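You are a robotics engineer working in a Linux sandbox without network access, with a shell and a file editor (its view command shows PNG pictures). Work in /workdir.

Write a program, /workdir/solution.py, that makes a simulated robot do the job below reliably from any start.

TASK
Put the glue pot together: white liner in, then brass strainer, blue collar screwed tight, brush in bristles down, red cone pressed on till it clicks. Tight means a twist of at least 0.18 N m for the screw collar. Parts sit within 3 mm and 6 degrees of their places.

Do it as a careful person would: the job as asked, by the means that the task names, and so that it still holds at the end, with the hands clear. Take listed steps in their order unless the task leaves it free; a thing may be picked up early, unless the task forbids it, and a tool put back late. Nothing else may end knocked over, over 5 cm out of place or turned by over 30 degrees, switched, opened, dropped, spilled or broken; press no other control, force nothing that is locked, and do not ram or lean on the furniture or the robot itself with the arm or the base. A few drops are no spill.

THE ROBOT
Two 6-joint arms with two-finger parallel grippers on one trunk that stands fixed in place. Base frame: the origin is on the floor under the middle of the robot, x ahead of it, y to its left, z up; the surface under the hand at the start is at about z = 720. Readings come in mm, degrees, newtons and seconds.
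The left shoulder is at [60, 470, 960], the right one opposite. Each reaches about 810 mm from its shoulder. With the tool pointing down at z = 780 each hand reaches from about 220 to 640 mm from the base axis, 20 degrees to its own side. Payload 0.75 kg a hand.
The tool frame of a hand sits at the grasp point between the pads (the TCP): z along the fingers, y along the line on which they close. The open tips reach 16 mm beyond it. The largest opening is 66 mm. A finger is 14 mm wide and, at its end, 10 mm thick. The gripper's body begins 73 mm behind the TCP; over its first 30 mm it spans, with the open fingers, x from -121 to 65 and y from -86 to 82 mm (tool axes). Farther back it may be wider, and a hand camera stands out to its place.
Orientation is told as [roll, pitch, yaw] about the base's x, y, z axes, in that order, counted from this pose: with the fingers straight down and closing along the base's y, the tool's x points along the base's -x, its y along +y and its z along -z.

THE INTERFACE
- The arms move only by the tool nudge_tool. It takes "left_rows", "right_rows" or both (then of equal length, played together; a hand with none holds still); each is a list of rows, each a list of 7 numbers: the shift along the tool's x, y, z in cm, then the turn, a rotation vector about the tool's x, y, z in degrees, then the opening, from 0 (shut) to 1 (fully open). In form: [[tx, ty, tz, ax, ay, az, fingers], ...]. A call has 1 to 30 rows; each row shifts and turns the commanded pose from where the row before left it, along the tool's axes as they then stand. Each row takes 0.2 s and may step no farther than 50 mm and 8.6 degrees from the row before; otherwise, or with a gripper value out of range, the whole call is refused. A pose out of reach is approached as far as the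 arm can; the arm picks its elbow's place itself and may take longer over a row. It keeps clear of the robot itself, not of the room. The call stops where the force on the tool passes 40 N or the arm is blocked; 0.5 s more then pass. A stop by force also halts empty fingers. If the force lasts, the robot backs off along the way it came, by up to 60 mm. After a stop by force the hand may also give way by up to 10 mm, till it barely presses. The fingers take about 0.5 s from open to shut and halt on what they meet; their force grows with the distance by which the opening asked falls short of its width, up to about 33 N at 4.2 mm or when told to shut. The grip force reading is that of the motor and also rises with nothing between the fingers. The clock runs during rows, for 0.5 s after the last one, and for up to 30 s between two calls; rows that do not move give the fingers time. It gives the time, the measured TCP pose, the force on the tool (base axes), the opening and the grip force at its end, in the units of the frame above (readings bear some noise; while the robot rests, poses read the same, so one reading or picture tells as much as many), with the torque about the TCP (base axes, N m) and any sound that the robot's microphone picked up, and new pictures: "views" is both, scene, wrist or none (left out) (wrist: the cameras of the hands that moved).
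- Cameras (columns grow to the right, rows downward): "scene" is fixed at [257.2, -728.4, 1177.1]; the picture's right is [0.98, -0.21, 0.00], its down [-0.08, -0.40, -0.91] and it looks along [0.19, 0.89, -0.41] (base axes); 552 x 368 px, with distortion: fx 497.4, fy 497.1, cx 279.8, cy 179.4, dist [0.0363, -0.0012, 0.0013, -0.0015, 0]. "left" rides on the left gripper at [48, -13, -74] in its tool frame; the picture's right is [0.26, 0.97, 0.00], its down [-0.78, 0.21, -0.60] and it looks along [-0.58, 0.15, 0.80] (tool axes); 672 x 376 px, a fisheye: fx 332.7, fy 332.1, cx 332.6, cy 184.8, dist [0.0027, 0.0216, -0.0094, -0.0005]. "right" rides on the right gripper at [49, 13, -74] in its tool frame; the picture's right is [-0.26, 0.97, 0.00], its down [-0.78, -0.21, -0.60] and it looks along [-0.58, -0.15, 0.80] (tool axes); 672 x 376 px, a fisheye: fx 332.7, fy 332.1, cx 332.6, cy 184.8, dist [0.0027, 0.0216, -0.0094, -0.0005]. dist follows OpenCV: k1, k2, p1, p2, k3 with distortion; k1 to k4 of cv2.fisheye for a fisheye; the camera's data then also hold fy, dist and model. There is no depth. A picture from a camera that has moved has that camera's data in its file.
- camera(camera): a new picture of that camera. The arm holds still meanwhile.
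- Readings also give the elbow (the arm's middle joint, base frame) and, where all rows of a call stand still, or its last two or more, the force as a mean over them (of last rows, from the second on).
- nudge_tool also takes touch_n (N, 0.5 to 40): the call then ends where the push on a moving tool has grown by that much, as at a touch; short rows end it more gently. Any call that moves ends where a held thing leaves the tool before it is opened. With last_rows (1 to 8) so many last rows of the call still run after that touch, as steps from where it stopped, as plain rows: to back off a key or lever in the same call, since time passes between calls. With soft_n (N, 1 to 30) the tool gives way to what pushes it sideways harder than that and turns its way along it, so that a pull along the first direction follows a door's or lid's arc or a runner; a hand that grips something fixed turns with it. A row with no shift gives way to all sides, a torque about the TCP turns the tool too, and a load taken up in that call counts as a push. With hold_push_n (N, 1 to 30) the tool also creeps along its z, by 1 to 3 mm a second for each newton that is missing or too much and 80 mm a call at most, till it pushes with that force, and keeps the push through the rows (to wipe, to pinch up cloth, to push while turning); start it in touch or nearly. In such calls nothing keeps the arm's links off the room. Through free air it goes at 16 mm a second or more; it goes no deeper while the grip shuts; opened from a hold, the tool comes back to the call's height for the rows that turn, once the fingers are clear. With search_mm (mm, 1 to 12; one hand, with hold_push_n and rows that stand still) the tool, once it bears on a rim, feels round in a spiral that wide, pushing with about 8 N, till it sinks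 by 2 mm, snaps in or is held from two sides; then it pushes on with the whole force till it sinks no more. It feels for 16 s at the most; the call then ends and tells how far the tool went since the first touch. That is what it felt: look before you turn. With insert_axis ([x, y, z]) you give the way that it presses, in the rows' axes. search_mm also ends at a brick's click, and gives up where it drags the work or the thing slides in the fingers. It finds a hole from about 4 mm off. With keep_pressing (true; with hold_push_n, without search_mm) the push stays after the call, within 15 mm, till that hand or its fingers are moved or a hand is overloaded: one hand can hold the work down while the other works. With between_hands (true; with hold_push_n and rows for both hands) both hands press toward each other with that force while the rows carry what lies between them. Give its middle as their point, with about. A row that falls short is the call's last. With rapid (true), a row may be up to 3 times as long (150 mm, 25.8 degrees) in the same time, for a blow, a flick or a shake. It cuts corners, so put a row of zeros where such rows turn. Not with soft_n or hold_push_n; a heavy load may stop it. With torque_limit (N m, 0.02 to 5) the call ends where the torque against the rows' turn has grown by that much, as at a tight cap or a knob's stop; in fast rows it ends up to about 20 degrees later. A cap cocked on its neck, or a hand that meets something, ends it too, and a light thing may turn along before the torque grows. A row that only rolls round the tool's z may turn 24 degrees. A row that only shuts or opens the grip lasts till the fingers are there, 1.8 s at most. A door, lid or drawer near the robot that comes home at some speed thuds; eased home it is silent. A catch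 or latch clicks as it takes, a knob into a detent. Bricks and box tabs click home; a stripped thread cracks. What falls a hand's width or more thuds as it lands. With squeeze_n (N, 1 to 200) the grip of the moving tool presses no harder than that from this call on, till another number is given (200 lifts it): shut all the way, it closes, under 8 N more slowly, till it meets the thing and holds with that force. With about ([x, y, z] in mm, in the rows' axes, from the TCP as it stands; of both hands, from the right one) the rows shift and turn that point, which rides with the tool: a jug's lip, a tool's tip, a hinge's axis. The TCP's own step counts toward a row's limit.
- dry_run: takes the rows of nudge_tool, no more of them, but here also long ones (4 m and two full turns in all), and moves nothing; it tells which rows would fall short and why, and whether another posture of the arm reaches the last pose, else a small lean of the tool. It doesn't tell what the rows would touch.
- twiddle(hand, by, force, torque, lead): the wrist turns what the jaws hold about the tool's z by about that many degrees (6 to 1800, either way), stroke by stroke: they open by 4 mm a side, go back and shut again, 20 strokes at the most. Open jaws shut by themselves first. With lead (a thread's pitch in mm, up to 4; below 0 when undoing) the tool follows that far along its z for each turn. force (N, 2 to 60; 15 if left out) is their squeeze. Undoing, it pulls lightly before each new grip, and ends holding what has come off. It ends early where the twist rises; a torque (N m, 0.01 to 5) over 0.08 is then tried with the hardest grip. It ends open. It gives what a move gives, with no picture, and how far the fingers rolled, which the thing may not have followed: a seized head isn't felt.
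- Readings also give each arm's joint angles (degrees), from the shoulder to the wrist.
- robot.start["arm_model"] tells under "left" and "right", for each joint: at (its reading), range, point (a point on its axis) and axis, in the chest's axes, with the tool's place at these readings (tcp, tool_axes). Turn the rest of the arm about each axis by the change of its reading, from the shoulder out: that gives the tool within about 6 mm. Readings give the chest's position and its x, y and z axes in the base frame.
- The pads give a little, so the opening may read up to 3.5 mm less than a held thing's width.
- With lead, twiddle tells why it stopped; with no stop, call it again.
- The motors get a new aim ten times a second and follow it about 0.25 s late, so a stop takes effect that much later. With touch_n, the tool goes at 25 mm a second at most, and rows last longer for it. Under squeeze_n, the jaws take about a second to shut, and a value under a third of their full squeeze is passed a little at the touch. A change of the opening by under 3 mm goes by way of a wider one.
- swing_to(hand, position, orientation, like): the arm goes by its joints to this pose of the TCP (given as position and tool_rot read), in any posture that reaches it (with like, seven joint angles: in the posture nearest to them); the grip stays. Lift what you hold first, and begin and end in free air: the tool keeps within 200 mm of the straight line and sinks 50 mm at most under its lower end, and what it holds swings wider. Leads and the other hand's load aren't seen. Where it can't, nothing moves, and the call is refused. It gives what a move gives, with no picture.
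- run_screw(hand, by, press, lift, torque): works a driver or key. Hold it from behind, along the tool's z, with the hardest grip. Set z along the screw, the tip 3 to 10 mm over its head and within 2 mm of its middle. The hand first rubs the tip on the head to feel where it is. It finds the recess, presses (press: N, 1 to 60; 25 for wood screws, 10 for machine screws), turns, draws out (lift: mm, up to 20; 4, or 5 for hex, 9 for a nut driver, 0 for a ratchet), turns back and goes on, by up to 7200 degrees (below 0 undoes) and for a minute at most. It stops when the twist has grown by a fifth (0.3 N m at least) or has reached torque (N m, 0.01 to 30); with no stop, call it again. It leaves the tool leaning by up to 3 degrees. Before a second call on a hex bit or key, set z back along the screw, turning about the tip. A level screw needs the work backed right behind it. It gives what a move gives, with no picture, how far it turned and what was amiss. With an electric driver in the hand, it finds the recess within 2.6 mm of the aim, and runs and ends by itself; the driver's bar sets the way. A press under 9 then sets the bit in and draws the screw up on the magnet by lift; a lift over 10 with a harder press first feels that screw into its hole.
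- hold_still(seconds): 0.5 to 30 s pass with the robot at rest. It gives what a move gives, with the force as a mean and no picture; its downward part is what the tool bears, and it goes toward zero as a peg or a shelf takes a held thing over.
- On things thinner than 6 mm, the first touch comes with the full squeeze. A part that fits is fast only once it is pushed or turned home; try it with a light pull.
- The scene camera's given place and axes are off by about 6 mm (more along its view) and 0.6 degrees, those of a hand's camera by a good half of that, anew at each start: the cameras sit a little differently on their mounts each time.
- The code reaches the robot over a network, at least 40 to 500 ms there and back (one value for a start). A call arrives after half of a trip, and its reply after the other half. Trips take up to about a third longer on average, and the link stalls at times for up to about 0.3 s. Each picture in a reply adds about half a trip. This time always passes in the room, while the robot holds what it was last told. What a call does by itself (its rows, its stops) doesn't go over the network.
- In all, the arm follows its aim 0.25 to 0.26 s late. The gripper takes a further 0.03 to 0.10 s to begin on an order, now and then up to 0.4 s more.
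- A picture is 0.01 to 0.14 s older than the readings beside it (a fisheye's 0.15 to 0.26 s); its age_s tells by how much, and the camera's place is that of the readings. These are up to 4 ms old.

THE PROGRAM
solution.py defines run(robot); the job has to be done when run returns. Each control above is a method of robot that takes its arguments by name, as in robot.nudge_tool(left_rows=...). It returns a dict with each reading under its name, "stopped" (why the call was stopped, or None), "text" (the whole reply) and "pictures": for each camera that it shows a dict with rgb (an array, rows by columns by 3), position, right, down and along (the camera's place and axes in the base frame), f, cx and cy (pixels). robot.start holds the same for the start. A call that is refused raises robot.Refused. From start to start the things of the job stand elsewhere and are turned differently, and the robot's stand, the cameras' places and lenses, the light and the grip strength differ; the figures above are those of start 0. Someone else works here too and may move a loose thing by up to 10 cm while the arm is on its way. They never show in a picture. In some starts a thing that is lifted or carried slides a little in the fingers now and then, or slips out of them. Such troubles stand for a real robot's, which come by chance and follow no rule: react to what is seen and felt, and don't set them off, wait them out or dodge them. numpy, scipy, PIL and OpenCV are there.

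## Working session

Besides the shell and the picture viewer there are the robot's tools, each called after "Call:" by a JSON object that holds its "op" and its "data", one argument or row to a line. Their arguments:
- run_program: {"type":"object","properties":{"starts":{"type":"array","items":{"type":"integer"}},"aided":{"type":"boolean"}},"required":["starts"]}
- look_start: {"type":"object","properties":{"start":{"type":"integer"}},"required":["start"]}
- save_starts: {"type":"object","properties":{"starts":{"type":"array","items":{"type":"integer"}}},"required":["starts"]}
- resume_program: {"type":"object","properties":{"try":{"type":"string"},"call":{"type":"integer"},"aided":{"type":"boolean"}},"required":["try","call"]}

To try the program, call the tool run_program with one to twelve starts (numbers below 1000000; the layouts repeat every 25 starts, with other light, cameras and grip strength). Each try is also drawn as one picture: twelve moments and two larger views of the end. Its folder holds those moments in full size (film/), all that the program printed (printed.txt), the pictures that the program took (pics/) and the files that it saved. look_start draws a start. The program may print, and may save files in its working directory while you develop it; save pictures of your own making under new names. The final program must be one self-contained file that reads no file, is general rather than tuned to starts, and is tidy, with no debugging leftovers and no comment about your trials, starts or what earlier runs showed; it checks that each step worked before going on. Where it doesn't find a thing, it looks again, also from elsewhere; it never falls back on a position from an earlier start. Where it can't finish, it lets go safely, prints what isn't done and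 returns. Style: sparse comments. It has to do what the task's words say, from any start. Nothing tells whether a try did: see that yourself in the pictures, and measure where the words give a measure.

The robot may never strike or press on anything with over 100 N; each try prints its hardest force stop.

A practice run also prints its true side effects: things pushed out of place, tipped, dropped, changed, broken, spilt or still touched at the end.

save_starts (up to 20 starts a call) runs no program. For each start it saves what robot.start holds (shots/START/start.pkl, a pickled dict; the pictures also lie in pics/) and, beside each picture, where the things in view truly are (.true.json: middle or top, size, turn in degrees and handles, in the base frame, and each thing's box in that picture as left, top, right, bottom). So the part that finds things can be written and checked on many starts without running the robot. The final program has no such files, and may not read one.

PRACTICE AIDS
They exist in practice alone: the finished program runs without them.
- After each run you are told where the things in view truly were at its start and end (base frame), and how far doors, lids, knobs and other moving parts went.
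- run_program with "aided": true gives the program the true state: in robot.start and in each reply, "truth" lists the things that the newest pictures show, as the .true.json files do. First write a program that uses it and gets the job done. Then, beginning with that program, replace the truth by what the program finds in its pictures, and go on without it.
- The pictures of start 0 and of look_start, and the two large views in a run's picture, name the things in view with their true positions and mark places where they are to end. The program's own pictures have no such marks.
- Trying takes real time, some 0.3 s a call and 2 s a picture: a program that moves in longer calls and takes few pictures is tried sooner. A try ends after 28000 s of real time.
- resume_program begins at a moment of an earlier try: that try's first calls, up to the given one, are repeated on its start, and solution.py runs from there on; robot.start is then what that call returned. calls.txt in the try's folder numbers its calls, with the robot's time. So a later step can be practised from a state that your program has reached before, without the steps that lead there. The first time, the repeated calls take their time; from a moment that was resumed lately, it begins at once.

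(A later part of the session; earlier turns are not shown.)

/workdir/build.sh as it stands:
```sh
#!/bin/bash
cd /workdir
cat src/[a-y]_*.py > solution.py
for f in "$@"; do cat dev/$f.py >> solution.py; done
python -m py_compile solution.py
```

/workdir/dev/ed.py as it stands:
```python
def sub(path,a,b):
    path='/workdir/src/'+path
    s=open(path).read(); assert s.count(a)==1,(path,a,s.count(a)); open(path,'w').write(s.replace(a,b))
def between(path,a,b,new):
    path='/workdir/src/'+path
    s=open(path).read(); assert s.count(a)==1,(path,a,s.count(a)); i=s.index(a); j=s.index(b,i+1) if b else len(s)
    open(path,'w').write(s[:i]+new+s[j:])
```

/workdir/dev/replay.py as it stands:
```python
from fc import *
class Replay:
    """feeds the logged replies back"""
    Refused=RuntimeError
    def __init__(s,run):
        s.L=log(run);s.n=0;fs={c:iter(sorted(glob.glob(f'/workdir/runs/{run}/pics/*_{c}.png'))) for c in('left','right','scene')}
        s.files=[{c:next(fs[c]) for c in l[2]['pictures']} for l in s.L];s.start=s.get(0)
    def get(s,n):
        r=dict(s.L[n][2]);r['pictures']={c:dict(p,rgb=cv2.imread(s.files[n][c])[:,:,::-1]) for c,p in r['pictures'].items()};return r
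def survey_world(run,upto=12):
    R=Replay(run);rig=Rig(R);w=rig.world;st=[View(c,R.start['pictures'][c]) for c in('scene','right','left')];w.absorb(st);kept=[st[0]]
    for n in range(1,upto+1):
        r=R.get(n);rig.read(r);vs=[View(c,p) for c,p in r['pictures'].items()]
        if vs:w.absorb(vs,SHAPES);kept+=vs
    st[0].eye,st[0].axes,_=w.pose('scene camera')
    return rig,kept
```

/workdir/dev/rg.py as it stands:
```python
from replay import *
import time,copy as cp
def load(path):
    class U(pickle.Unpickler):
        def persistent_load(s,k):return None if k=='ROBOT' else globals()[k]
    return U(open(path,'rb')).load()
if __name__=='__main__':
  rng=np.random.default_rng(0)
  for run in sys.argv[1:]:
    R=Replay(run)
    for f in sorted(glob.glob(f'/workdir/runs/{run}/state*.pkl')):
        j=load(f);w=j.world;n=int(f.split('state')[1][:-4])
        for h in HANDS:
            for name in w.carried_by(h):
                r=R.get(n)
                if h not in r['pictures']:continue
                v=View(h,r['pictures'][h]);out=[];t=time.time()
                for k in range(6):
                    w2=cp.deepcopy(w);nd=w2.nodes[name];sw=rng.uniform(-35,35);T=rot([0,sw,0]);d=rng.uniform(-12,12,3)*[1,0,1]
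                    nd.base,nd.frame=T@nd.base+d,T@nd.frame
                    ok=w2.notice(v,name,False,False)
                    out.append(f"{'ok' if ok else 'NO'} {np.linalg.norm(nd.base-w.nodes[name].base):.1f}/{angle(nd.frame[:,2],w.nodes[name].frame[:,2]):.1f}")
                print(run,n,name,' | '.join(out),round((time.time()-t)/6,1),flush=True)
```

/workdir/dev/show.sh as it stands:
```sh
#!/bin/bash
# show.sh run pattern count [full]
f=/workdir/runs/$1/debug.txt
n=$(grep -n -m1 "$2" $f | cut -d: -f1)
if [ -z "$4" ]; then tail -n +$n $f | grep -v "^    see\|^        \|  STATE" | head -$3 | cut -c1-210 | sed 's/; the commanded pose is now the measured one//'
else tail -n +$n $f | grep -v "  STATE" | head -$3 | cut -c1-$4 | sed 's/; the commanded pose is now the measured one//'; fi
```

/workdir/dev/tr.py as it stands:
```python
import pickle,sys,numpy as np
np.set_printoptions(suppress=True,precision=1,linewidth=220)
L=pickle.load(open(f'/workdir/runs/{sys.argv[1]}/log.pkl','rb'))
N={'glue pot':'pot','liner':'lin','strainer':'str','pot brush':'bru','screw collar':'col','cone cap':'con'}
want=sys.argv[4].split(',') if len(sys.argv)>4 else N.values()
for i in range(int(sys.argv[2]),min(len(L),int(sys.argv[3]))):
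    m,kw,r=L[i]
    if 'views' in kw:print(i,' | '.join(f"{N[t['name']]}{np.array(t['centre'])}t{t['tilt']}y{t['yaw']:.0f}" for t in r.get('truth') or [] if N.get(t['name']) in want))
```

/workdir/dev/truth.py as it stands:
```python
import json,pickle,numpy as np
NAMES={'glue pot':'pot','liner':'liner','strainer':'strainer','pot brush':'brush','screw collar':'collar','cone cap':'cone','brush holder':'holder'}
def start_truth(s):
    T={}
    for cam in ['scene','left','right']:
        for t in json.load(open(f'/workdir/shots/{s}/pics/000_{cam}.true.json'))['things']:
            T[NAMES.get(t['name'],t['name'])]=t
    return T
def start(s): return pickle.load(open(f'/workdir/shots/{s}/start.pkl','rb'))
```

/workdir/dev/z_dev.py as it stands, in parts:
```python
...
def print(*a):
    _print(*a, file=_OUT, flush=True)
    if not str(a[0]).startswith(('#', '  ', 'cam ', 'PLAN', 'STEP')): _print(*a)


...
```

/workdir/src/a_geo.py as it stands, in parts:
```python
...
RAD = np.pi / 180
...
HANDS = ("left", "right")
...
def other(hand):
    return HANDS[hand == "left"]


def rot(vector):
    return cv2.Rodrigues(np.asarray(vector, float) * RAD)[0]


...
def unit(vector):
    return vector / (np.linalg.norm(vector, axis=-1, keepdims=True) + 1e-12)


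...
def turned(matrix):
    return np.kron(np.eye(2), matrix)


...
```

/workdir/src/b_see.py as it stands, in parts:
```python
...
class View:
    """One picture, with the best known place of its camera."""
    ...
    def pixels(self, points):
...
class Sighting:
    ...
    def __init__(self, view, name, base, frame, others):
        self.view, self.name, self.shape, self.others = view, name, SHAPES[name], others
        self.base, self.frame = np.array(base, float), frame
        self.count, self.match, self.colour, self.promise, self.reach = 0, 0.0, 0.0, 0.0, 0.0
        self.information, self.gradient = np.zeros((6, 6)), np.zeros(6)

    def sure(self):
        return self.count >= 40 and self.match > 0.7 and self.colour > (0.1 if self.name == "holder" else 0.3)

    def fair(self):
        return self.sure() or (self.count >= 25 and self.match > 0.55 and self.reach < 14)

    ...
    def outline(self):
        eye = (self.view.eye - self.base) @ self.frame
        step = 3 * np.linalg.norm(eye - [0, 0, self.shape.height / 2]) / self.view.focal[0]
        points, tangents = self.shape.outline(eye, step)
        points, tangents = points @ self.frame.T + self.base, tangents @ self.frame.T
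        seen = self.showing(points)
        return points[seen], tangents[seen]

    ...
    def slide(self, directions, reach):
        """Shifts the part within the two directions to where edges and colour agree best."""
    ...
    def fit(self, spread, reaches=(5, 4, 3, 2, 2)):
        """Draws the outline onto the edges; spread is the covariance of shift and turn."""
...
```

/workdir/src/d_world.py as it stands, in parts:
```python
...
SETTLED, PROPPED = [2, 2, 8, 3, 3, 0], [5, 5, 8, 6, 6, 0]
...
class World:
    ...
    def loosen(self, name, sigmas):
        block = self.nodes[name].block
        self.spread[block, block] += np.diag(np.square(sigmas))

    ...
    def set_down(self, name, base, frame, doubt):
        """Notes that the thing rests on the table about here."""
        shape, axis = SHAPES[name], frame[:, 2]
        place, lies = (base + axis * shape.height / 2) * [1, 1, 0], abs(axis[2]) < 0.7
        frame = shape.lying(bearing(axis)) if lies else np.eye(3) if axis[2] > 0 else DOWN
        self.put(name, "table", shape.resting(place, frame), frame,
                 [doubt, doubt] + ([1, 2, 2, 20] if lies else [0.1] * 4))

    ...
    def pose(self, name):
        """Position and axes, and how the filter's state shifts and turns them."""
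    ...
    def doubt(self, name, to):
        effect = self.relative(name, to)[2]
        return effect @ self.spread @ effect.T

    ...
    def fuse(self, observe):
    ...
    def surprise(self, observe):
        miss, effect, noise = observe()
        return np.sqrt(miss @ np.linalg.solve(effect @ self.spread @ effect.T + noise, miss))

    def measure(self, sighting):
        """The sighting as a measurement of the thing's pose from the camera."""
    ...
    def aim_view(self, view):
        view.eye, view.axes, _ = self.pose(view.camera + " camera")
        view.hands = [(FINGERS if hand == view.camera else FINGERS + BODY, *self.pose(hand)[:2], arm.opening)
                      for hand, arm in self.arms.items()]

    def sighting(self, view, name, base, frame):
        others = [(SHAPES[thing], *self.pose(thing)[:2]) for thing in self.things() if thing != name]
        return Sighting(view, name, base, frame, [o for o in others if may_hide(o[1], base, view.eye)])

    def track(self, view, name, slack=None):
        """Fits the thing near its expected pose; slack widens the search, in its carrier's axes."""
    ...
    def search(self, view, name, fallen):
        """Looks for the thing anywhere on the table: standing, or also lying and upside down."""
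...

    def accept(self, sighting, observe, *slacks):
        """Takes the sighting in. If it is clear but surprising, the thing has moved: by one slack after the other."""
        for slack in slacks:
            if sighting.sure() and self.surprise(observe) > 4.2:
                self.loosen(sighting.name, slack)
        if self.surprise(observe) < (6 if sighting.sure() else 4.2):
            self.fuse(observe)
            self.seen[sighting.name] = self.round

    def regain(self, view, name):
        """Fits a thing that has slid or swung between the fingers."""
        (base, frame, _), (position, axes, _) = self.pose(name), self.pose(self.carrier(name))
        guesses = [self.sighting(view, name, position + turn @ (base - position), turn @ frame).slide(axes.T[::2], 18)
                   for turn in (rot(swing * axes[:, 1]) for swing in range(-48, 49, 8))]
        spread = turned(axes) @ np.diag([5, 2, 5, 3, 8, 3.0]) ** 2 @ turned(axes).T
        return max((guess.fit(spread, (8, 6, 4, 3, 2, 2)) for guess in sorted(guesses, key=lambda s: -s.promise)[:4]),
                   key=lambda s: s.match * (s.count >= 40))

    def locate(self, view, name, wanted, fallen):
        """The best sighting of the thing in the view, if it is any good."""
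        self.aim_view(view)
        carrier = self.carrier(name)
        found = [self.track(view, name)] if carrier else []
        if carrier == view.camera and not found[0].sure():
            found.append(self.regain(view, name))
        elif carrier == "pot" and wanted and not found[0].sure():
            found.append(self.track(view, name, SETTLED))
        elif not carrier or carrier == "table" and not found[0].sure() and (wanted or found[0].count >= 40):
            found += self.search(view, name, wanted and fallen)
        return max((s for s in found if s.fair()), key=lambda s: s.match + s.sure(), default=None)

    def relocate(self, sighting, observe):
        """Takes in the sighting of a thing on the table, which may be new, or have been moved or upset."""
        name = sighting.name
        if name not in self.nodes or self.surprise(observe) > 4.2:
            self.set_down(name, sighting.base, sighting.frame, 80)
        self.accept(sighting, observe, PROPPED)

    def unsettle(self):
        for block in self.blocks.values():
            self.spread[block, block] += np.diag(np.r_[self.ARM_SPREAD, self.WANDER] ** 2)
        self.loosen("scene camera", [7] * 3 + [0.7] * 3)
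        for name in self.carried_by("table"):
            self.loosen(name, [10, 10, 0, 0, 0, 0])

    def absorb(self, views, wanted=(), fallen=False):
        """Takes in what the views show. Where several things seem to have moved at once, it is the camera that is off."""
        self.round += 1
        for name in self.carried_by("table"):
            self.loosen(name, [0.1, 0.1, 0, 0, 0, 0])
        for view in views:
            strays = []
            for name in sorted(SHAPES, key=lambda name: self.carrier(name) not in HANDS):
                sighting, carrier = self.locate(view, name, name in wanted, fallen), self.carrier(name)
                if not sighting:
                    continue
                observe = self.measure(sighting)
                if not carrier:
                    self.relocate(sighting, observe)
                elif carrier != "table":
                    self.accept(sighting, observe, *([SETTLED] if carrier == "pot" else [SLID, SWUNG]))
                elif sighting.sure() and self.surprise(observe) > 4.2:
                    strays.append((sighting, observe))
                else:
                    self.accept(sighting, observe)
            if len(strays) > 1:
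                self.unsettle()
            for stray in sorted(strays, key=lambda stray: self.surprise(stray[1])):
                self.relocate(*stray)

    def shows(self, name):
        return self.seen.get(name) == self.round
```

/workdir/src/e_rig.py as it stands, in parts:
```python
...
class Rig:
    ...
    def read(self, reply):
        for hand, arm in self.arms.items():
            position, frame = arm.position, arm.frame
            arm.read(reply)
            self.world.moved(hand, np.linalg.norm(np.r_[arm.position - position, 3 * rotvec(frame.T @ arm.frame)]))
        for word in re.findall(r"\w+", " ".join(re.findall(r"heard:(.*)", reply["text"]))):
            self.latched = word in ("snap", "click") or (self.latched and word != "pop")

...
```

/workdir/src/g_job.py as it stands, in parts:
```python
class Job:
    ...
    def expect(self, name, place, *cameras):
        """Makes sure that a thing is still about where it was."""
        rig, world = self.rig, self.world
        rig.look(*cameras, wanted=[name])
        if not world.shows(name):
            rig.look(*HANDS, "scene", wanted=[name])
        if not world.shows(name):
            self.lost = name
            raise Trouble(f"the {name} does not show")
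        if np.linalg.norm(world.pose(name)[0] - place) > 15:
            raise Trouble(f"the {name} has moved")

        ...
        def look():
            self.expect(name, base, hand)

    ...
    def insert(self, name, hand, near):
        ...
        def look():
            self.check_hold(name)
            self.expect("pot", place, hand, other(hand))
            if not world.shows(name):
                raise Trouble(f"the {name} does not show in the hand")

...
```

```bash
cd /workdir/dev && cat lib.py; cat > dr.py <<'E'
# dr.py RUN STATE UPTO CAM [thing]: replays looks from a saved state and draws the fits in the last picture
from rg import *
def advance(run,state,upto,wanted=()):
    R=Replay(run);j=load(f'/workdir/runs/{run}/state{state}.pkl');w=j.world
    for n in range(state+1,upto+1):
        r=R.get(n);j.rig.read(r);vs=[View(c,p) for c,p in r['pictures'].items()]
        if vs and n<upto:w.absorb(vs,wanted)
    return j,vs
def big(v,k=2):return cv2.resize(np.clip(255*(v.image/255)**.7,0,255).astype(np.uint8)[:,:,::-1],None,fx=k,fy=k,interpolation=cv2.INTER_CUBIC)
def dots(im,v,pts,col,k=2):
    for p in v.pixels(pts):cv2.circle(im,(int((p[0]+.5)*k*8),int((p[1]+.5)*k*8)),8,col,-1,cv2.LINE_AA,3)
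if __name__=='__main__':
    j,vs=advance(sys.argv[1],int(sys.argv[2]),int(sys.argv[3]));w=j.world;v=[v for v in vs if v.camera==sys.argv[4]][0];im=big(v)
    for name in sys.argv[5:]:
        w.aim_view(v);dots(im,v,w.sighting(v,name,*w.pose(name)[:2]).outline()[0],(0,255,0))
        t=w.track(v,name);print(name,'track',t.count,t.match,t.colour,t.base,t.frame[:,2])
        s=w.locate(v,name,False,False)
        if s:dots(im,v,s.outline()[0],(0,0,255));print(name,s.count,s.match,s.colour,s.base,s.frame[:,2],w.surprise(w.measure(s)))
    cv2.imwrite('/tmp/o.png',im)
E
OMP_NUM_THREADS=1 python dr.py 023_start6 56 64 right pot
```

```text
import sys,glob,pickle,types
src=''.join(open(f).read() for f in sorted(glob.glob('/workdir/src/[a-y]_*.py')))
exec(compile(src,'core','exec'))
from truth import *
np.set_printoptions(suppress=True,precision=2,linewidth=200)
def paint(im,v,pts,col=(255,0,255),s=2):
    for p in v.pixels(pts):cv2.circle(im,(int((p[0]+.5)*s*16-8),int((p[1]+.5)*s*16-8)),12,col,-1,cv2.LINE_AA,4)
def big(v,s=2):return cv2.resize(np.clip(255*(v.image/255)**.75,0,255).astype(np.uint8)[:,:,::-1],None,fx=s,fy=s,interpolation=cv2.INTER_CUBIC)
pot track 112 0.7534390370159733 0.9216525554656982 [407.93  85.87 723.36] [ 0.02 -0.07  1.  ]
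pot 112 0.7534390370159733 0.9216525554656982 [407.93  85.87 723.36] [ 0.02 -0.07  1.  ] 11.706736177984714
```

View /tmp/o.png

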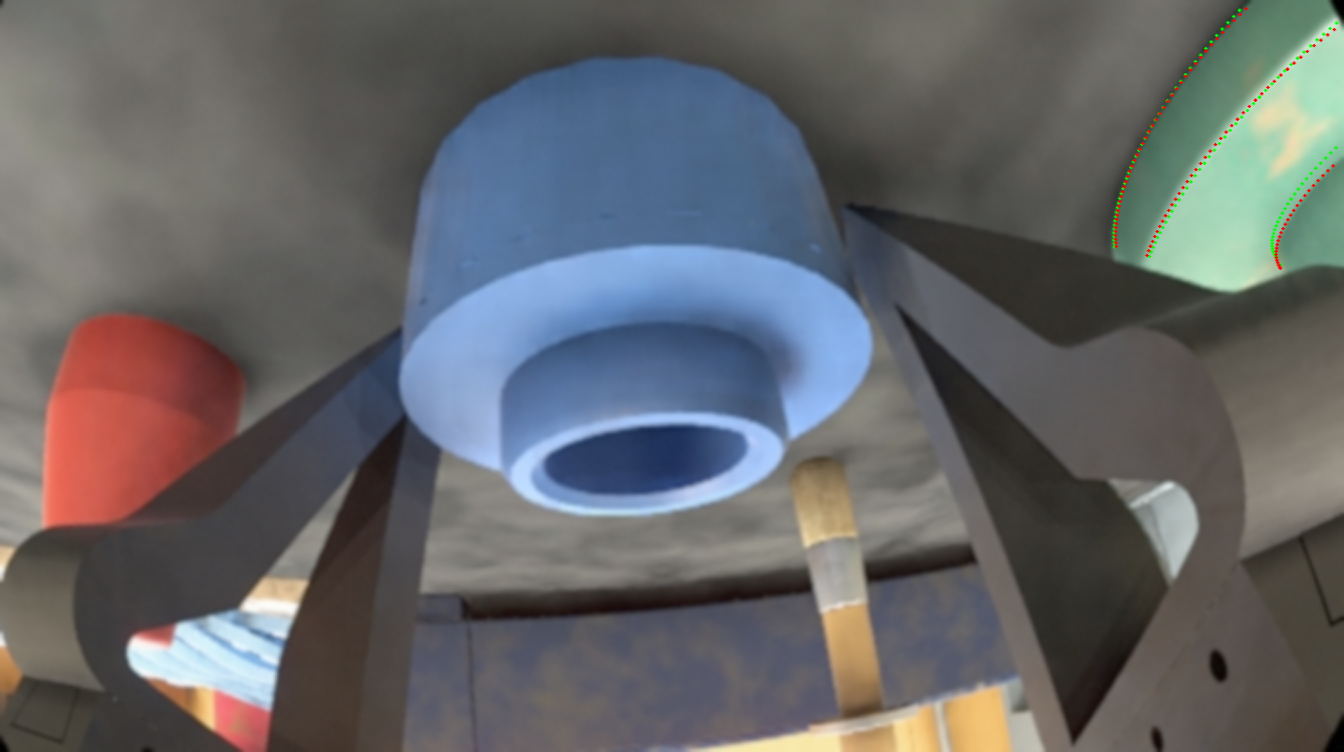

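```bash
cd /workdir/dev && cat > /tmp/a.py <<'E'
import sys;sys.path.insert(0,'/workdir/dev')
from dr import *
j,vs=advance('023_start6',67,69);w=j.world;v=[v for v in vs if v.camera=='right'][0];im=big(v)
w.aim_view(v);name='collar'
dots(im,v,w.sighting(v,name,*w.pose(name)[:2]).outline()[0],(0,255,0))
t=w.track(v,name);print(t.count,t.match,t.colour)
s=w.regain(v,name);print(s.count,s.match,s.colour,s.reach,(s.base-w.pose('right')[0])@w.pose('right')[1],s.frame[:,2]@w.pose('right')[1]);dots(im,v,s.outline()[0],(0,0,255))
cv2.imwrite('/tmp/o.png',im)
E
OMP_NUM_THREADS=1 python /tmp/a.py
```

```text
616 0.1464422936867844 0.695652186870575
534 0.657802587857604 1.0 18 [20.22 -1.32 34.86] [-0.45 -0.   -0.89]
```

View /tmp/o.png

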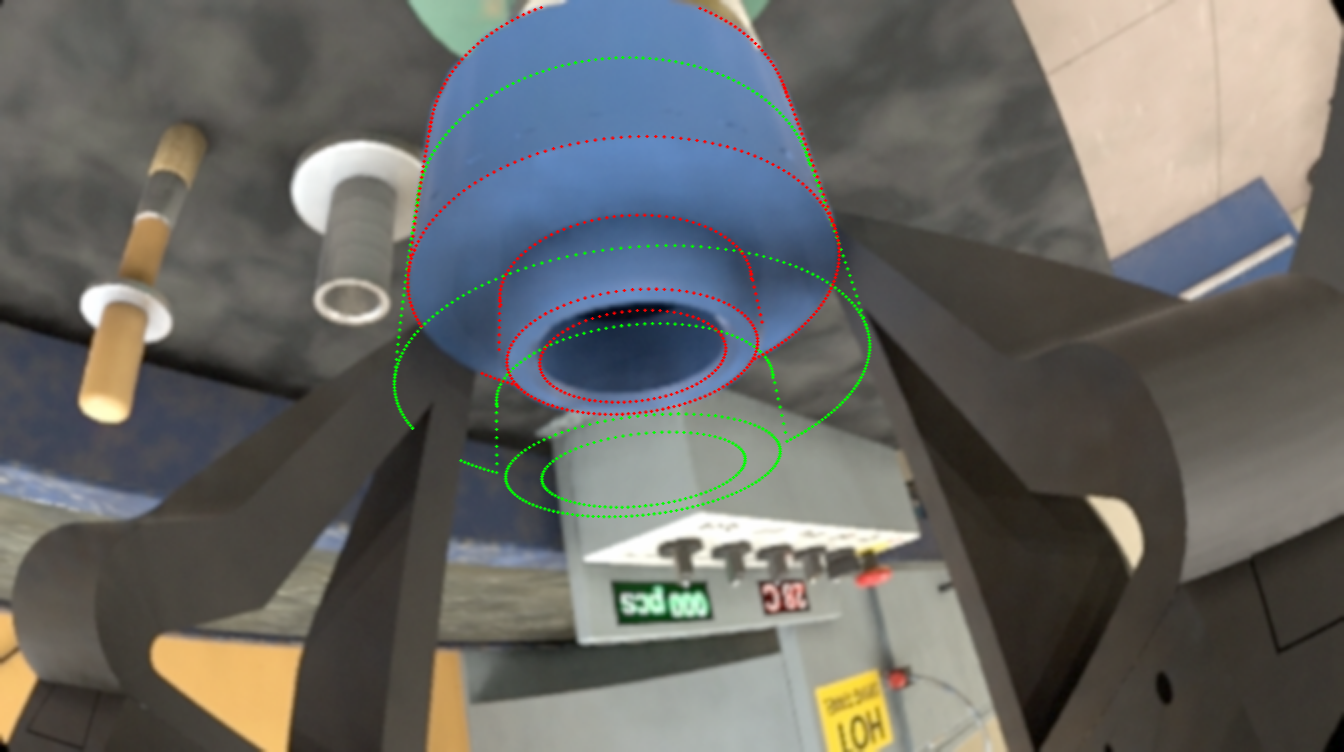

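```bash
cd /workdir/dev && cat > /tmp/b.py <<'E'
import glob,re,pickle
for f in sorted(glob.glob('/workdir/runs/02[1-3]_*/debug.txt')):
    L=pickle.load(open(f.replace('debug.txt','log.pkl'),'rb'));step='';out=[];lo=[]
    for l in open(f):
        if l.startswith('STEP'):step=' '.join(l.split()[1:])
        m=re.match(r'    see #(\d+)(.*)',l)
        if m:
            n=int(m[1]);cams=L[n][2]['pictures']
            for c in cams:
                it=re.findall(c[0]+r':(\w+)\((\d+),([\d.]+),([\d.]+)\)',m[2])
                if c in step and n>12:
                    big=[i for i in it if int(i[1])>=100 and float(i[3])<6]
                    if not big:out.append(f'{n}:{step}')
            if 'STRAY' in l or 'UNSETTLE' in l:lo.append(f"{n}{'U' if 'UNS' in l else 's'}")
    print(f.split('/')[3],out,lo)
E
python /tmp/b.py
```

```text
021_start0 [] []
021_start11 [] []
021_start12 [] []
021_start18 ['102:insert collar right', '103:insert collar right', '128:insert collar right', '133:insert collar right', '137:insert collar right', '142:insert collar right', '148:insert collar right', '153:insert collar right', '154:insert collar right', '159:insert collar right', '160:insert collar right', '165:put_down collar right'] []
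021_start20 [] []
021_start8 ['182:insert brush left', '236:insert cone right'] []
022_start11 [] []
022_start16 [] []
022_start18 [] []
022_start24 [] []
022_start6 [] []
022_start8 [] []
023_start11 [] ['0s', '6s', '10s', '12s', '14s', '24s', '38s', '42s', '48s', '69s', '170s', '178s']
023_start18 [] ['48s']
023_start6 ['86:stroke left', '87:stroke left', '89:stroke left', '110:stroke left', '116:stroke left'] ['36s', '64s', '69U', '110s', '122s']
023_start8 ['162:insert brush left'] ['14s', '56s', '66s', '171s']
```

```bash
cd /workdir && for r in 023_start11 023_start8 023_start18; do echo $r; grep -h "STRAY" runs/$r/debug.txt | sed -E 's/^ *see (#[0-9]+).*(STRAY[0-9.]+ [a-z]:[a-z]+\([^)]*\)).*/\1 \2/' | tr '\n' ';'; echo; done; dev/show.sh 023_start8 "see #162" 3 400
```

```text
023_start11
#0 STRAY8.5 r:bru(82,0.82,2.2);#6 STRAY11.0 l:bru(48,0.94,2.7);#10 STRAY11.9 r:bru(93,0.81,3.9);#12 STRAY5.5 r:bru(68,0.74,1.8);#14 STRAY5.1 l:pot(118,0.96,4.4);#24 STRAY4.8 r:pot(247,0.75,1.0);#38 STRAY22.6 l:bru(120,0.86,9.4);#42 STRAY7.8 l:pot(123,0.84,7.5);#48 STRAY5.6 r:pot(198,0.76,0.7);#69 STRAY5.7 r:pot(132,0.77,5.9);#170 STRAY4.5 r:pot(93,0.97,4.3);#178 STRAY4.4 r:pot(98,0.91,4.3);
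023_start8
#14 STRAY4.8 l:hol(40,0.78,2.6);#56 STRAY4.4 r:pot(77,0.98,4.1);#66 STRAY4.7 r:pot(101,0.87,4.4);#171 STRAY5.7 r:pot(113,0.76,5.7);
023_start18
#48 STRAY4.6 r:pot(60,0.85,4.5);
    see #162 l:bru(56,0.72,1.6) l:con(75,0.99,1.9) l:hol(90,0.83,0.9) r:pot(148,0.80,0.9) r:col(98,0.86,1.6) r:bru(47,0.89,2.7) r:con(46,1.00,1.5) r:hol(84,0.87,0.6)
        pot*[487.2 -71.7 720.2][ 0.3 -0. ] T[-0.4  5.7  0.3]t0y-7 | bru*[486.9 -71.8 751.2][ 0.1 -0.1] at[-0.5 -0.1 31. ] T[-1.   5.9  1. ]t0y-77
    seating brush [0.4 0.7 0.2]
```

```bash
cd /workdir/dev && python tr.py 023_start11 0 50 bru,pot | cut -c1-120 | head -5; grep -h "see #\(0\|6\|10\|12\|38\|42\) " ../runs/023_start11/debug.txt | cut -c1-420; ls ../runs/023_start11/state*.pkl | tr '\n' ' '
```

```text
2 pot[379. -77. 759.]t0y-100 | bru[503. -78. 785.]t0y73
4 pot[379. -77. 759.]t0y-100 | bru[503. -78. 785.]t0y73
6 pot[379. -77. 759.]t0y-100 | bru[503. -78. 785.]t0y73
8 pot[379. -77. 759.]t0y-100 | bru[503. -78. 785.]t0y73
10 pot[379. -77. 759.]t0y-100 | bru[503. -78. 785.]t0y73
    see #0 s:pot(201,0.95,1.5) s:lin(123,0.97,0.8) s:str(95,0.86,1.4) s:col(55,0.84,0.7) s:bru(64,0.85,2.0) l:lin(135,0.87,2.1) l:str(110,0.84,2.2) l:col(68,0.89,2.2) l:con(41,1.00,1.0) r:lin(73,0.86,1.8) r:str(108,0.86,3.1) r:con(64,0.98,2.7) r:hol(98,0.71,0.4) STRAY8.5 r:bru(82,0.82,2.2)
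    see #6 l:pot(198,0.81,1.2) l:lin(140,0.90,1.2) l:str(106,0.76,0.9) l:col(51,0.77,0.7) l:con(32,0.97,1.4) l:hol(56,0.85,2.0) STRAY11.0 l:bru(48,0.94,2.7)
    see #10 r:pot(253,0.74,0.9) r:col(150,0.88,1.5) r:con(67,1.00,1.2) r:hol(55,0.66,2.5) STRAY11.9 r:bru(93,0.81,3.9)
    see #12 r:pot(248,0.79,1.8) r:lin(74,0.72,0.8) r:str(91,0.70,1.6) r:col(158,0.88,2.3) r:con(61,1.00,1.5) r:hol(68,0.81,1.1) STRAY5.5 r:bru(68,0.74,1.8)
    see #38 l:pot(177,0.72,1.3) l:str(299,0.90,1.1) l:hol(175,0.86,1.1) STRAY22.6 l:bru(120,0.86,9.4)
    see #42 l:str(417,0.86,0.7) l:bru(145,0.87,1.0) l:hol(170,0.86,1.4) STRAY7.8 l:pot(123,0.84,7.5)
../runs/023_start11/state100.pkl ../runs/023_start11/state112.pkl ../runs/023_start11/state128.pkl ../runs/023_start11/state129.pkl ../runs/023_start11/state138.pkl ../runs/023_start11/state151.pkl ../runs/023_start11/state152.pkl ../runs/023_start11/state161.pkl ../runs/023_start11/state180.pkl ../runs/023_start11/state181.pkl ../runs/023_start11/state22.pkl ../runs/023_start11/state35.pkl ../runs/023_start11/state36.pkl ../runs/023_start11/state45.pkl ../runs/023_start11/state56.pkl ../runs/023_start11/state57.pkl ../runs/023_start11/state67.pkl ../runs/023_start11/state76.pkl ../runs/023_start11/state89.pkl 
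```

```bash
cd /workdir/dev && cat truth.py; cat > /tmp/c.py <<'E'
import glob,json,pickle,numpy as np
for s in range(25):
    T={}
    for f in glob.glob(f'/workdir/shots/{s}/pics/*.true.json'):
        d=json.load(open(f));d=d if isinstance(d,list) else d.get('things',d)
        for t in d:T[t['name']]=t
    b,h=T.get('pot brush'),T.get('brush holder')
    print(s,b and b['centre'],h and h['centre'])
E
python /tmp/c.py
```

```text
import json,pickle,numpy as np
NAMES={'glue pot':'pot','liner':'liner','strainer':'strainer','pot brush':'brush','screw collar':'collar','cone cap':'cone','brush holder':'holder'}
def start_truth(s):
    T={}
    for cam in ['scene','left','right']:
        for t in json.load(open(f'/workdir/shots/{s}/pics/000_{cam}.true.json'))['things']:
            T[NAMES.get(t['name'],t['name'])]=t
    return T
def start(s): return pickle.load(open(f'/workdir/shots/{s}/start.pkl','rb'))
0 [414.0, 47.0, 777.0] [592.0, -60.0, 749.0]
1 [329.0, -109.0, 777.0] [492.0, 40.0, 749.0]
2 [557.0, -102.0, 777.0] [542.0, 90.0, 749.0]
3 [545.0, -3.0, 777.0] [592.0, 90.0, 749.0]
4 [517.0, -145.0, 777.0] [592.0, 40.0, 749.0]
5 [429.0, -87.0, 777.0] [492.0, -10.0, 749.0]
6 [553.0, 15.0, 777.0] [542.0, 90.0, 749.0]
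7 [534.0, -60.0, 777.0] [542.0, 140.0, 749.0]
8 [498.0, 107.0, 777.0] [592.0, -10.0, 749.0]
9 [471.0, 268.0, 777.0] [642.0, 40.0, 749.0]
10 [554.0, -132.0, 777.0] [542.0, 40.0, 749.0]
11 [503.0, -78.0, 785.0] [498.0, -56.0, 749.0]
12 [600.0, -32.0, 777.0] [605.0, 8.0, 749.0]
13 [472.0, 155.0, 777.0] [592.0, 40.0, 749.0]
14 [367.0, 210.0, 777.0] [492.0, 40.0, 749.0]
15 [476.0, -227.0, 777.0] [592.0, -10.0, 749.0]
16 [595.0, 178.0, 777.0] [592.0, 40.0, 749.0]
17 [483.0, -95.0, 777.0] [542.0, 40.0, 749.0]
18 [353.0, 90.0, 777.0] [542.0, 40.0, 749.0]
19 [641.0, -119.0, 777.0] None
20 [351.0, -74.0, 777.0] [492.0, 140.0, 749.0]
21 [528.0, -188.0, 777.0] [542.0, -10.0, 749.0]
22 [307.0, -46.0, 777.0] [492.0, 90.0, 749.0]
23 [470.0, -278.0, 777.0] [492.0, -60.0, 749.0]
24 [590.0, 113.0, 777.0] [592.0, -60.0, 749.0]
```

```bash
cd /workdir/dev && cp -r ../src ../bak/src_023 && cat > /tmp/e.py <<'E'
import sys;sys.path.insert(0,'/workdir/dev')
from ed import *
sub('b_see.py','''        self.count, self.match, self.colour, self.promise, self.reach = 0, 0.0, 0.0, 0.0, 0.0
''','''        self.count, self.match, self.colour, self.promise, self.reach, self.bar = 0, 0.0, 0.0, 0.0, 0.0, 0.7
''')
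sub('b_see.py','self.count >= 40 and self.match > 0.7 and','self.count >= 40 and self.match > self.bar and')
between('d_world.py','    def accept(self','    def regain(','''    def accept(self, sighting, observe, *slacks):
        """Takes the sighting in. If it is clear but surprising, the thing has moved: by one slack after the other."""
        for slack in slacks:
            if sighting.sure() and self.surprise(observe) > 4.2:
                self.loosen(sighting.name, slack)
        if self.surprise(observe) > (6 if sighting.sure() else 4.2):
            return False
        self.fuse(observe)
        self.seen[sighting.name] = self.seen[sighting.view.camera] = self.round
        return True

''')
between('d_world.py','    def regain(','    def unsettle(','''    def regain(self, view, name):
        """Fits a thing that may have slid or swung between the fingers."""
        (base, frame, _), (position, axes, _) = self.pose(name), self.pose(self.carrier(name))
        guesses = [self.sighting(view, name, position + turn @ (base - position), turn @ frame).slide(axes.T[::2], 18)
                   for turn in (rot(swing * axes[:, 1]) for swing in range(-48, 49, 8))]
        spread = turned(axes) @ np.diag([5, 2, 5, 3, 8, 3.0]) ** 2 @ turned(axes).T
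        return max((guess.fit(spread, (8, 6, 4, 3, 2, 2)) for guess in sorted(guesses, key=lambda s: -s.promise)[:4]),
                   key=lambda s: s.match * (s.count >= 40))

    def locate(self, view, name, wanted, fallen):
        """The best sighting of the thing in the view, if it is any good."""
        self.aim_view(view)
        carrier = self.carrier(name)
        found = [self.track(view, name)] if carrier else []
        if carrier == view.camera and not found[0].sure():
            again = self.regain(view, name)
            found = [again] if again.match > found[0].match + 0.05 else found
            found[0].bar = 0.55 if found[0].count > 150 else 0.7
        elif carrier == "pot" and wanted and not found[0].sure():
            found.append(self.track(view, name, SETTLED))
        elif not carrier or carrier == "table" and not found[0].sure() and (wanted or found[0].count >= 40):
            found += self.search(view, name, wanted and fallen)
        return max((s for s in found if s.fair()), key=lambda s: s.match + s.sure(), default=None)

    def relocate(self, sighting, observe):
        """Takes in the sighting of a thing on the table, which may be new, or have been moved or upset."""
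        name, spread, nodes = sighting.name, self.spread.copy(), dict(self.nodes)
        if name not in nodes or self.surprise(observe) > 4.2:
            self.set_down(name, sighting.base, sighting.frame, 80)
        if not self.accept(sighting, observe, *([] if name == "pot" else [PROPPED])) and name in nodes:
            self.spread, self.nodes = spread, nodes

''')
sub('d_world.py','''                elif sighting.sure() and self.surprise(observe) > 4.2:
                    strays.append((sighting, observe))
                else:
                    self.accept(sighting, observe)
''','''                elif not self.accept(sighting, observe) and sighting.sure():
                    strays.append((sighting, observe))
''')
sub('d_world.py','''    def shows(self, name):
''','''    def shows(self, name):
        """Whether the last look has shown this thing, or has shown this camera anything."""
''')
sub('g_job.py','''        rig.look(*cameras, wanted=[name])
        if not world.shows(name):
            rig.look(*HANDS, "scene", wanted=[name])
''','''        rig.look(*cameras, wanted=[name])
        if not world.shows(cameras[0]):
            world.unsettle()
        if not (world.shows(name) and world.shows(cameras[0])):
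            rig.look(*HANDS, "scene", wanted=[name])
''')
E
python /tmp/e.py && cat > /tmp/a.py <<'E'
import sys;sys.path.insert(0,'/workdir/dev')
from dr import *
def rep(w):print({n:w.pose(n)[0].round(1) for n in('pot','collar')},w.pose('pot')[1][:2,2]/RAD,'left',w.pose('left')[0],[k for k in w.seen if w.shows(k)],w.nodes['collar'].base)
j,vs=advance('023_start6',56,64);w=j.world;w.absorb(vs,['collar']);rep(w)
j,vs=advance('023_start6',67,69);w=j.world;w.absorb(vs,['pot']);rep(w)
j,vs=advance('023_start6',80,86,['pot']);w=j.world;w.absorb(vs,['pot']);rep(w)
w.unsettle();w.absorb(vs,['pot']);rep(w)
E
OMP_NUM_THREADS=1 python /tmp/a.py
```

```text
{'pot': array([407.9,  85.6, 719.3]), 'collar': array([447.9, -55.4, 718.9])} [-0.12 -0.03] left [356.51 386.6  990.7 ] ['collar', 'brush', 'cone', 'right'] [447.91 -55.45  -0.07]
{'pot': array([407.8,  85.6, 719.4]), 'collar': array([408.1,  75.6, 833.7])} [-0.08 -0.04] left [355.97 387.14 991.92] ['pot', 'liner', 'collar', 'brush', 'holder', 'right', 'left'] [20.43 -1.21 34.64]
{'pot': array([402.3,  90.3, 722.8]), 'collar': array([403.2,  87.5, 797.5])} [ 0.52 -2.49] left [399.61  90.12 850.37] ['collar', 'brush', 'cone', 'holder', 'right'] [ 0.16  0.51 74.8 ]
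{'pot': array([404. ,  88.5, 722.6]), 'collar': array([404.8,  86. , 797.6])} [ 0.5  -2.37] left [399.74  90.22 849.83] ['pot', 'collar', 'brush', 'cone', 'holder', 'right'] [ 0.16  0.56 75.01]
```

```bash
cd /workdir/dev && cat > /tmp/a.py <<'E'
import sys;sys.path.insert(0,'/workdir/dev')
from dr import *
j,vs=advance('023_start6',80,86,['pot']);w=j.world;w.absorb(vs,['pot'])
v=[v for v in vs if v.camera=='left'][0];im=big(v);w.unsettle();w.aim_view(v)
for name in('collar','pot'):
    dots(im,v,w.sighting(v,name,*w.pose(name)[:2]).outline()[0],(0,255,0))
    t=w.track(v,name);print(t.count,t.match,t.colour,t.reach,t.base-w.pose(name)[0],np.sqrt(np.diag(w.doubt(name,'left camera'))));dots(im,v,t.outline()[0],(0,0,255))
cv2.imwrite('/tmp/o.png',im)
E
OMP_NUM_THREADS=1 python /tmp/a.py
```

```text
437 0.31470874927507286 1.0 55.36798827037015 [ 1.69 -7.86 -1.34] [18.42 12.54 23.73  3.03  2.02  1.85]
258 0.4157084511325097 0.3189273476600647 57.276854389396945 [ 4.16 -4.59  4.51] [19.07 13.01 25.72  3.02  2.    1.84]
```

View /tmp/o.png

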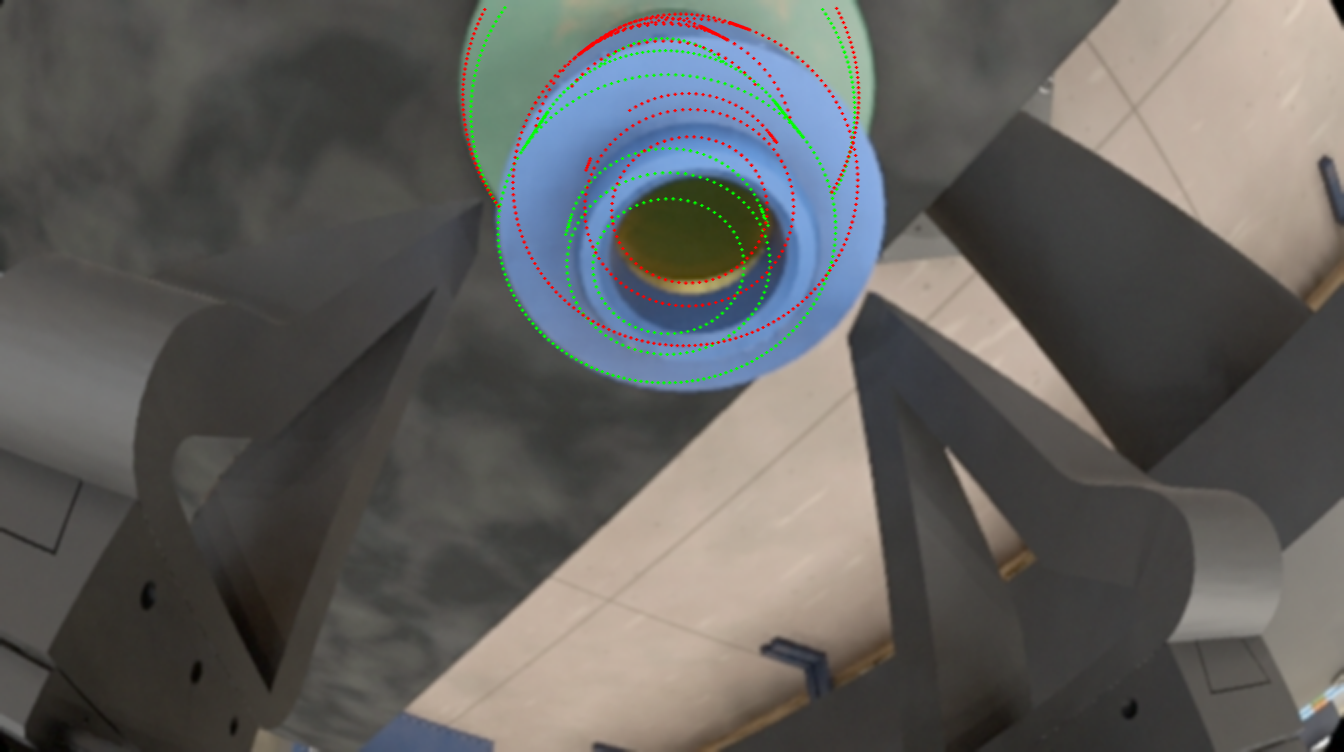

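```bash
cd /workdir/dev && cat > /tmp/e.py <<'E'
import sys;sys.path.insert(0,'/workdir/dev')
from ed import *
between('d_world.py','    def track(','    def search(','''    def track(self, view, name, slack=None):
        """Fits the thing near its expected pose; slack widens the search, in its carrier's axes."""
        (base, frame, _), axes = self.pose(name), turned(view.axes)
        spread = axes @ self.doubt(name, view.camera + " camera") @ axes.T + np.diag([0.4] * 3 + [0.5] * 3) ** 2
        if slack is not None:
            axes = turned(self.pose(self.nodes[name].carrier)[1])
            spread = spread + axes @ np.diag(np.square(slack)) @ axes.T
        ray, distance = unit(base - view.eye), np.linalg.norm(base - view.eye)
        across = np.linalg.svd(ray[None])[2][1:]
        reach = 3 * np.sqrt(np.linalg.eigvalsh(across @ spread[:3, :3] @ across.T)[-1])
        if reach / distance * view.focal[0] < 6:
            return self.sighting(view, name, base, frame).fit(4 * spread)
        depths = min(int(2 * np.sqrt(ray @ spread[:3, :3] @ ray) / (0.04 * distance)), 4)
        guesses = [self.sighting(view, name, base + 0.04 * distance * k * ray, frame).slide(across, reach)
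                   for k in range(-depths, depths + 1)]
        return max(guesses, key=lambda s: s.promise).fit(4 * spread)

''')
E
python /tmp/e.py; cat > /tmp/a.py <<'E'
import sys;sys.path.insert(0,'/workdir/dev')
from dr import *
def rep(w):print({n:w.pose(n)[0].round(1) for n in('pot','collar')},w.pose('pot')[1][:2,2]/RAD,'left',w.pose('left')[0],[k for k in w.seen if w.shows(k)],w.nodes['collar'].base)
j,vs=advance('023_start6',80,86,['pot']);w=j.world;w.absorb(vs,['pot']);rep(w)
w.unsettle();t=time.time();w.absorb(vs,['pot']);rep(w);print(time.time()-t)
E
OMP_NUM_THREADS=1 python /tmp/a.py; cat sv.py
```

```text
{'pot': array([402.9,  89.3, 722.4]), 'collar': array([403.9,  86.7, 797. ])} [ 0.51 -2.34] left [399.23  97.4  837.24] ['collar', 'brush', 'cone', 'holder', 'right', 'left'] [ 0.28  0.44 74.66]
{'pot': array([403.5,  88.7, 722.2]), 'collar': array([404.1,  86.4, 797.3])} [ 0.47 -2.22] left [399.54  97.2  837.52] ['pot', 'collar', 'brush', 'cone', 'holder', 'right', 'left'] [ 0.    0.55 75.14]
1.5209286212921143
from replay import *
S=[]
def hook():
    a,u,r=World.accept,World.unsettle,World.relocate
    def acc(w,s,o,*k):S.append(f"{s.view.camera[0]}:{s.name[:3]}({s.count},{s.match:.2f},{w.surprise(o):.1f})");return a(w,s,o,*k)
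    def uns(w):S.append('UNSETTLE');return u(w)
    def rel(w,s,o):
        if s.name in w.nodes:S.append(f'STRAY{w.surprise(o):.1f}')
        return r(w,s,o)
    World.accept,World.unsettle,World.relocate=acc,uns,rel
class Bot:
    Refused=RuntimeError
    def __init__(s,run):s.R=Replay(run);s.start=s.R.start;s.n=0
    def nudge_tool(s,**k):
        # advance to the next picture reply, or to just before it
        if 'views' in k:
            s.n+=1
            while not s.R.L[s.n][2]['pictures']:s.n+=1
        else:
            while not s.R.L[s.n+1][2]['pictures']:s.n+=1
        return s.R.get(s.n)
def errs(j,R):
    T={}
    for l in R.L[:13]:
        for t in l[2].get('truth') or []:
            if t['name'] in NAMES:T[NAMES[t['name']]]=np.array(t['centre'])
    w=j.world;return {n:T[n]-w.pose(n)[0]-w.pose(n)[1][:,2]*SHAPES[n].height/2 for n in w.things() if n in T}
if __name__=='__main__':
  hook()
  for run in sys.argv[1:]:
    S.clear();b=Bot(run);j=Job(b);j.survey();e=errs(j,b.R);m=np.mean(list(e.values()),0)
    print(run,len(e),'mean',m.round(1),'spread',round(max(np.abs(v-m).max() for v in e.values()),1),[s for s in S if s[0] in 'US'],flush=True)
    if len(sys.argv)==2:print(' '.join(S))
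```

```bash
cd /workdir/dev && (OMP_NUM_THREADS=1 python sv.py 023_start11 023_start18 023_start6 023_start8 021_start0 > /tmp/s1 2>&1 & OMP_NUM_THREADS=1 python sv.py 021_start12 021_start20 022_start16 022_start24 019_start13 > /tmp/s2 2>&1; wait; cat /tmp/s1 /tmp/s2); cd .. && ./build.sh z_dev
```

```text
023_start11 7 mean [ 2.9 -4.2  0.2] spread 6.9 ['STRAY8.5', 'STRAY10.9', 'STRAY11.8']
023_start18 7 mean [-3.8 -1.1  0.8] spread 0.8 []
023_start6 7 mean [-3.   1.8  3.5] spread 1.7 []
023_start8 7 mean [ 1.1  3.9 -0.3] spread 2.7 []
021_start0 7 mean [2.9 0.  1.2] spread 1.1 []
021_start12 7 mean [4.  1.4 2.7] spread 0.6 []
021_start20 7 mean [-4.2  2.5  0.1] spread 2.2 []
022_start16 7 mean [-2.1 -3.3  0.3] spread 1.3 []
022_start24 7 mean [4.2 0.2 1.9] spread 0.5 []
019_start13 7 mean [ 4.1 -2.3  0.9] spread 2.8 []
```

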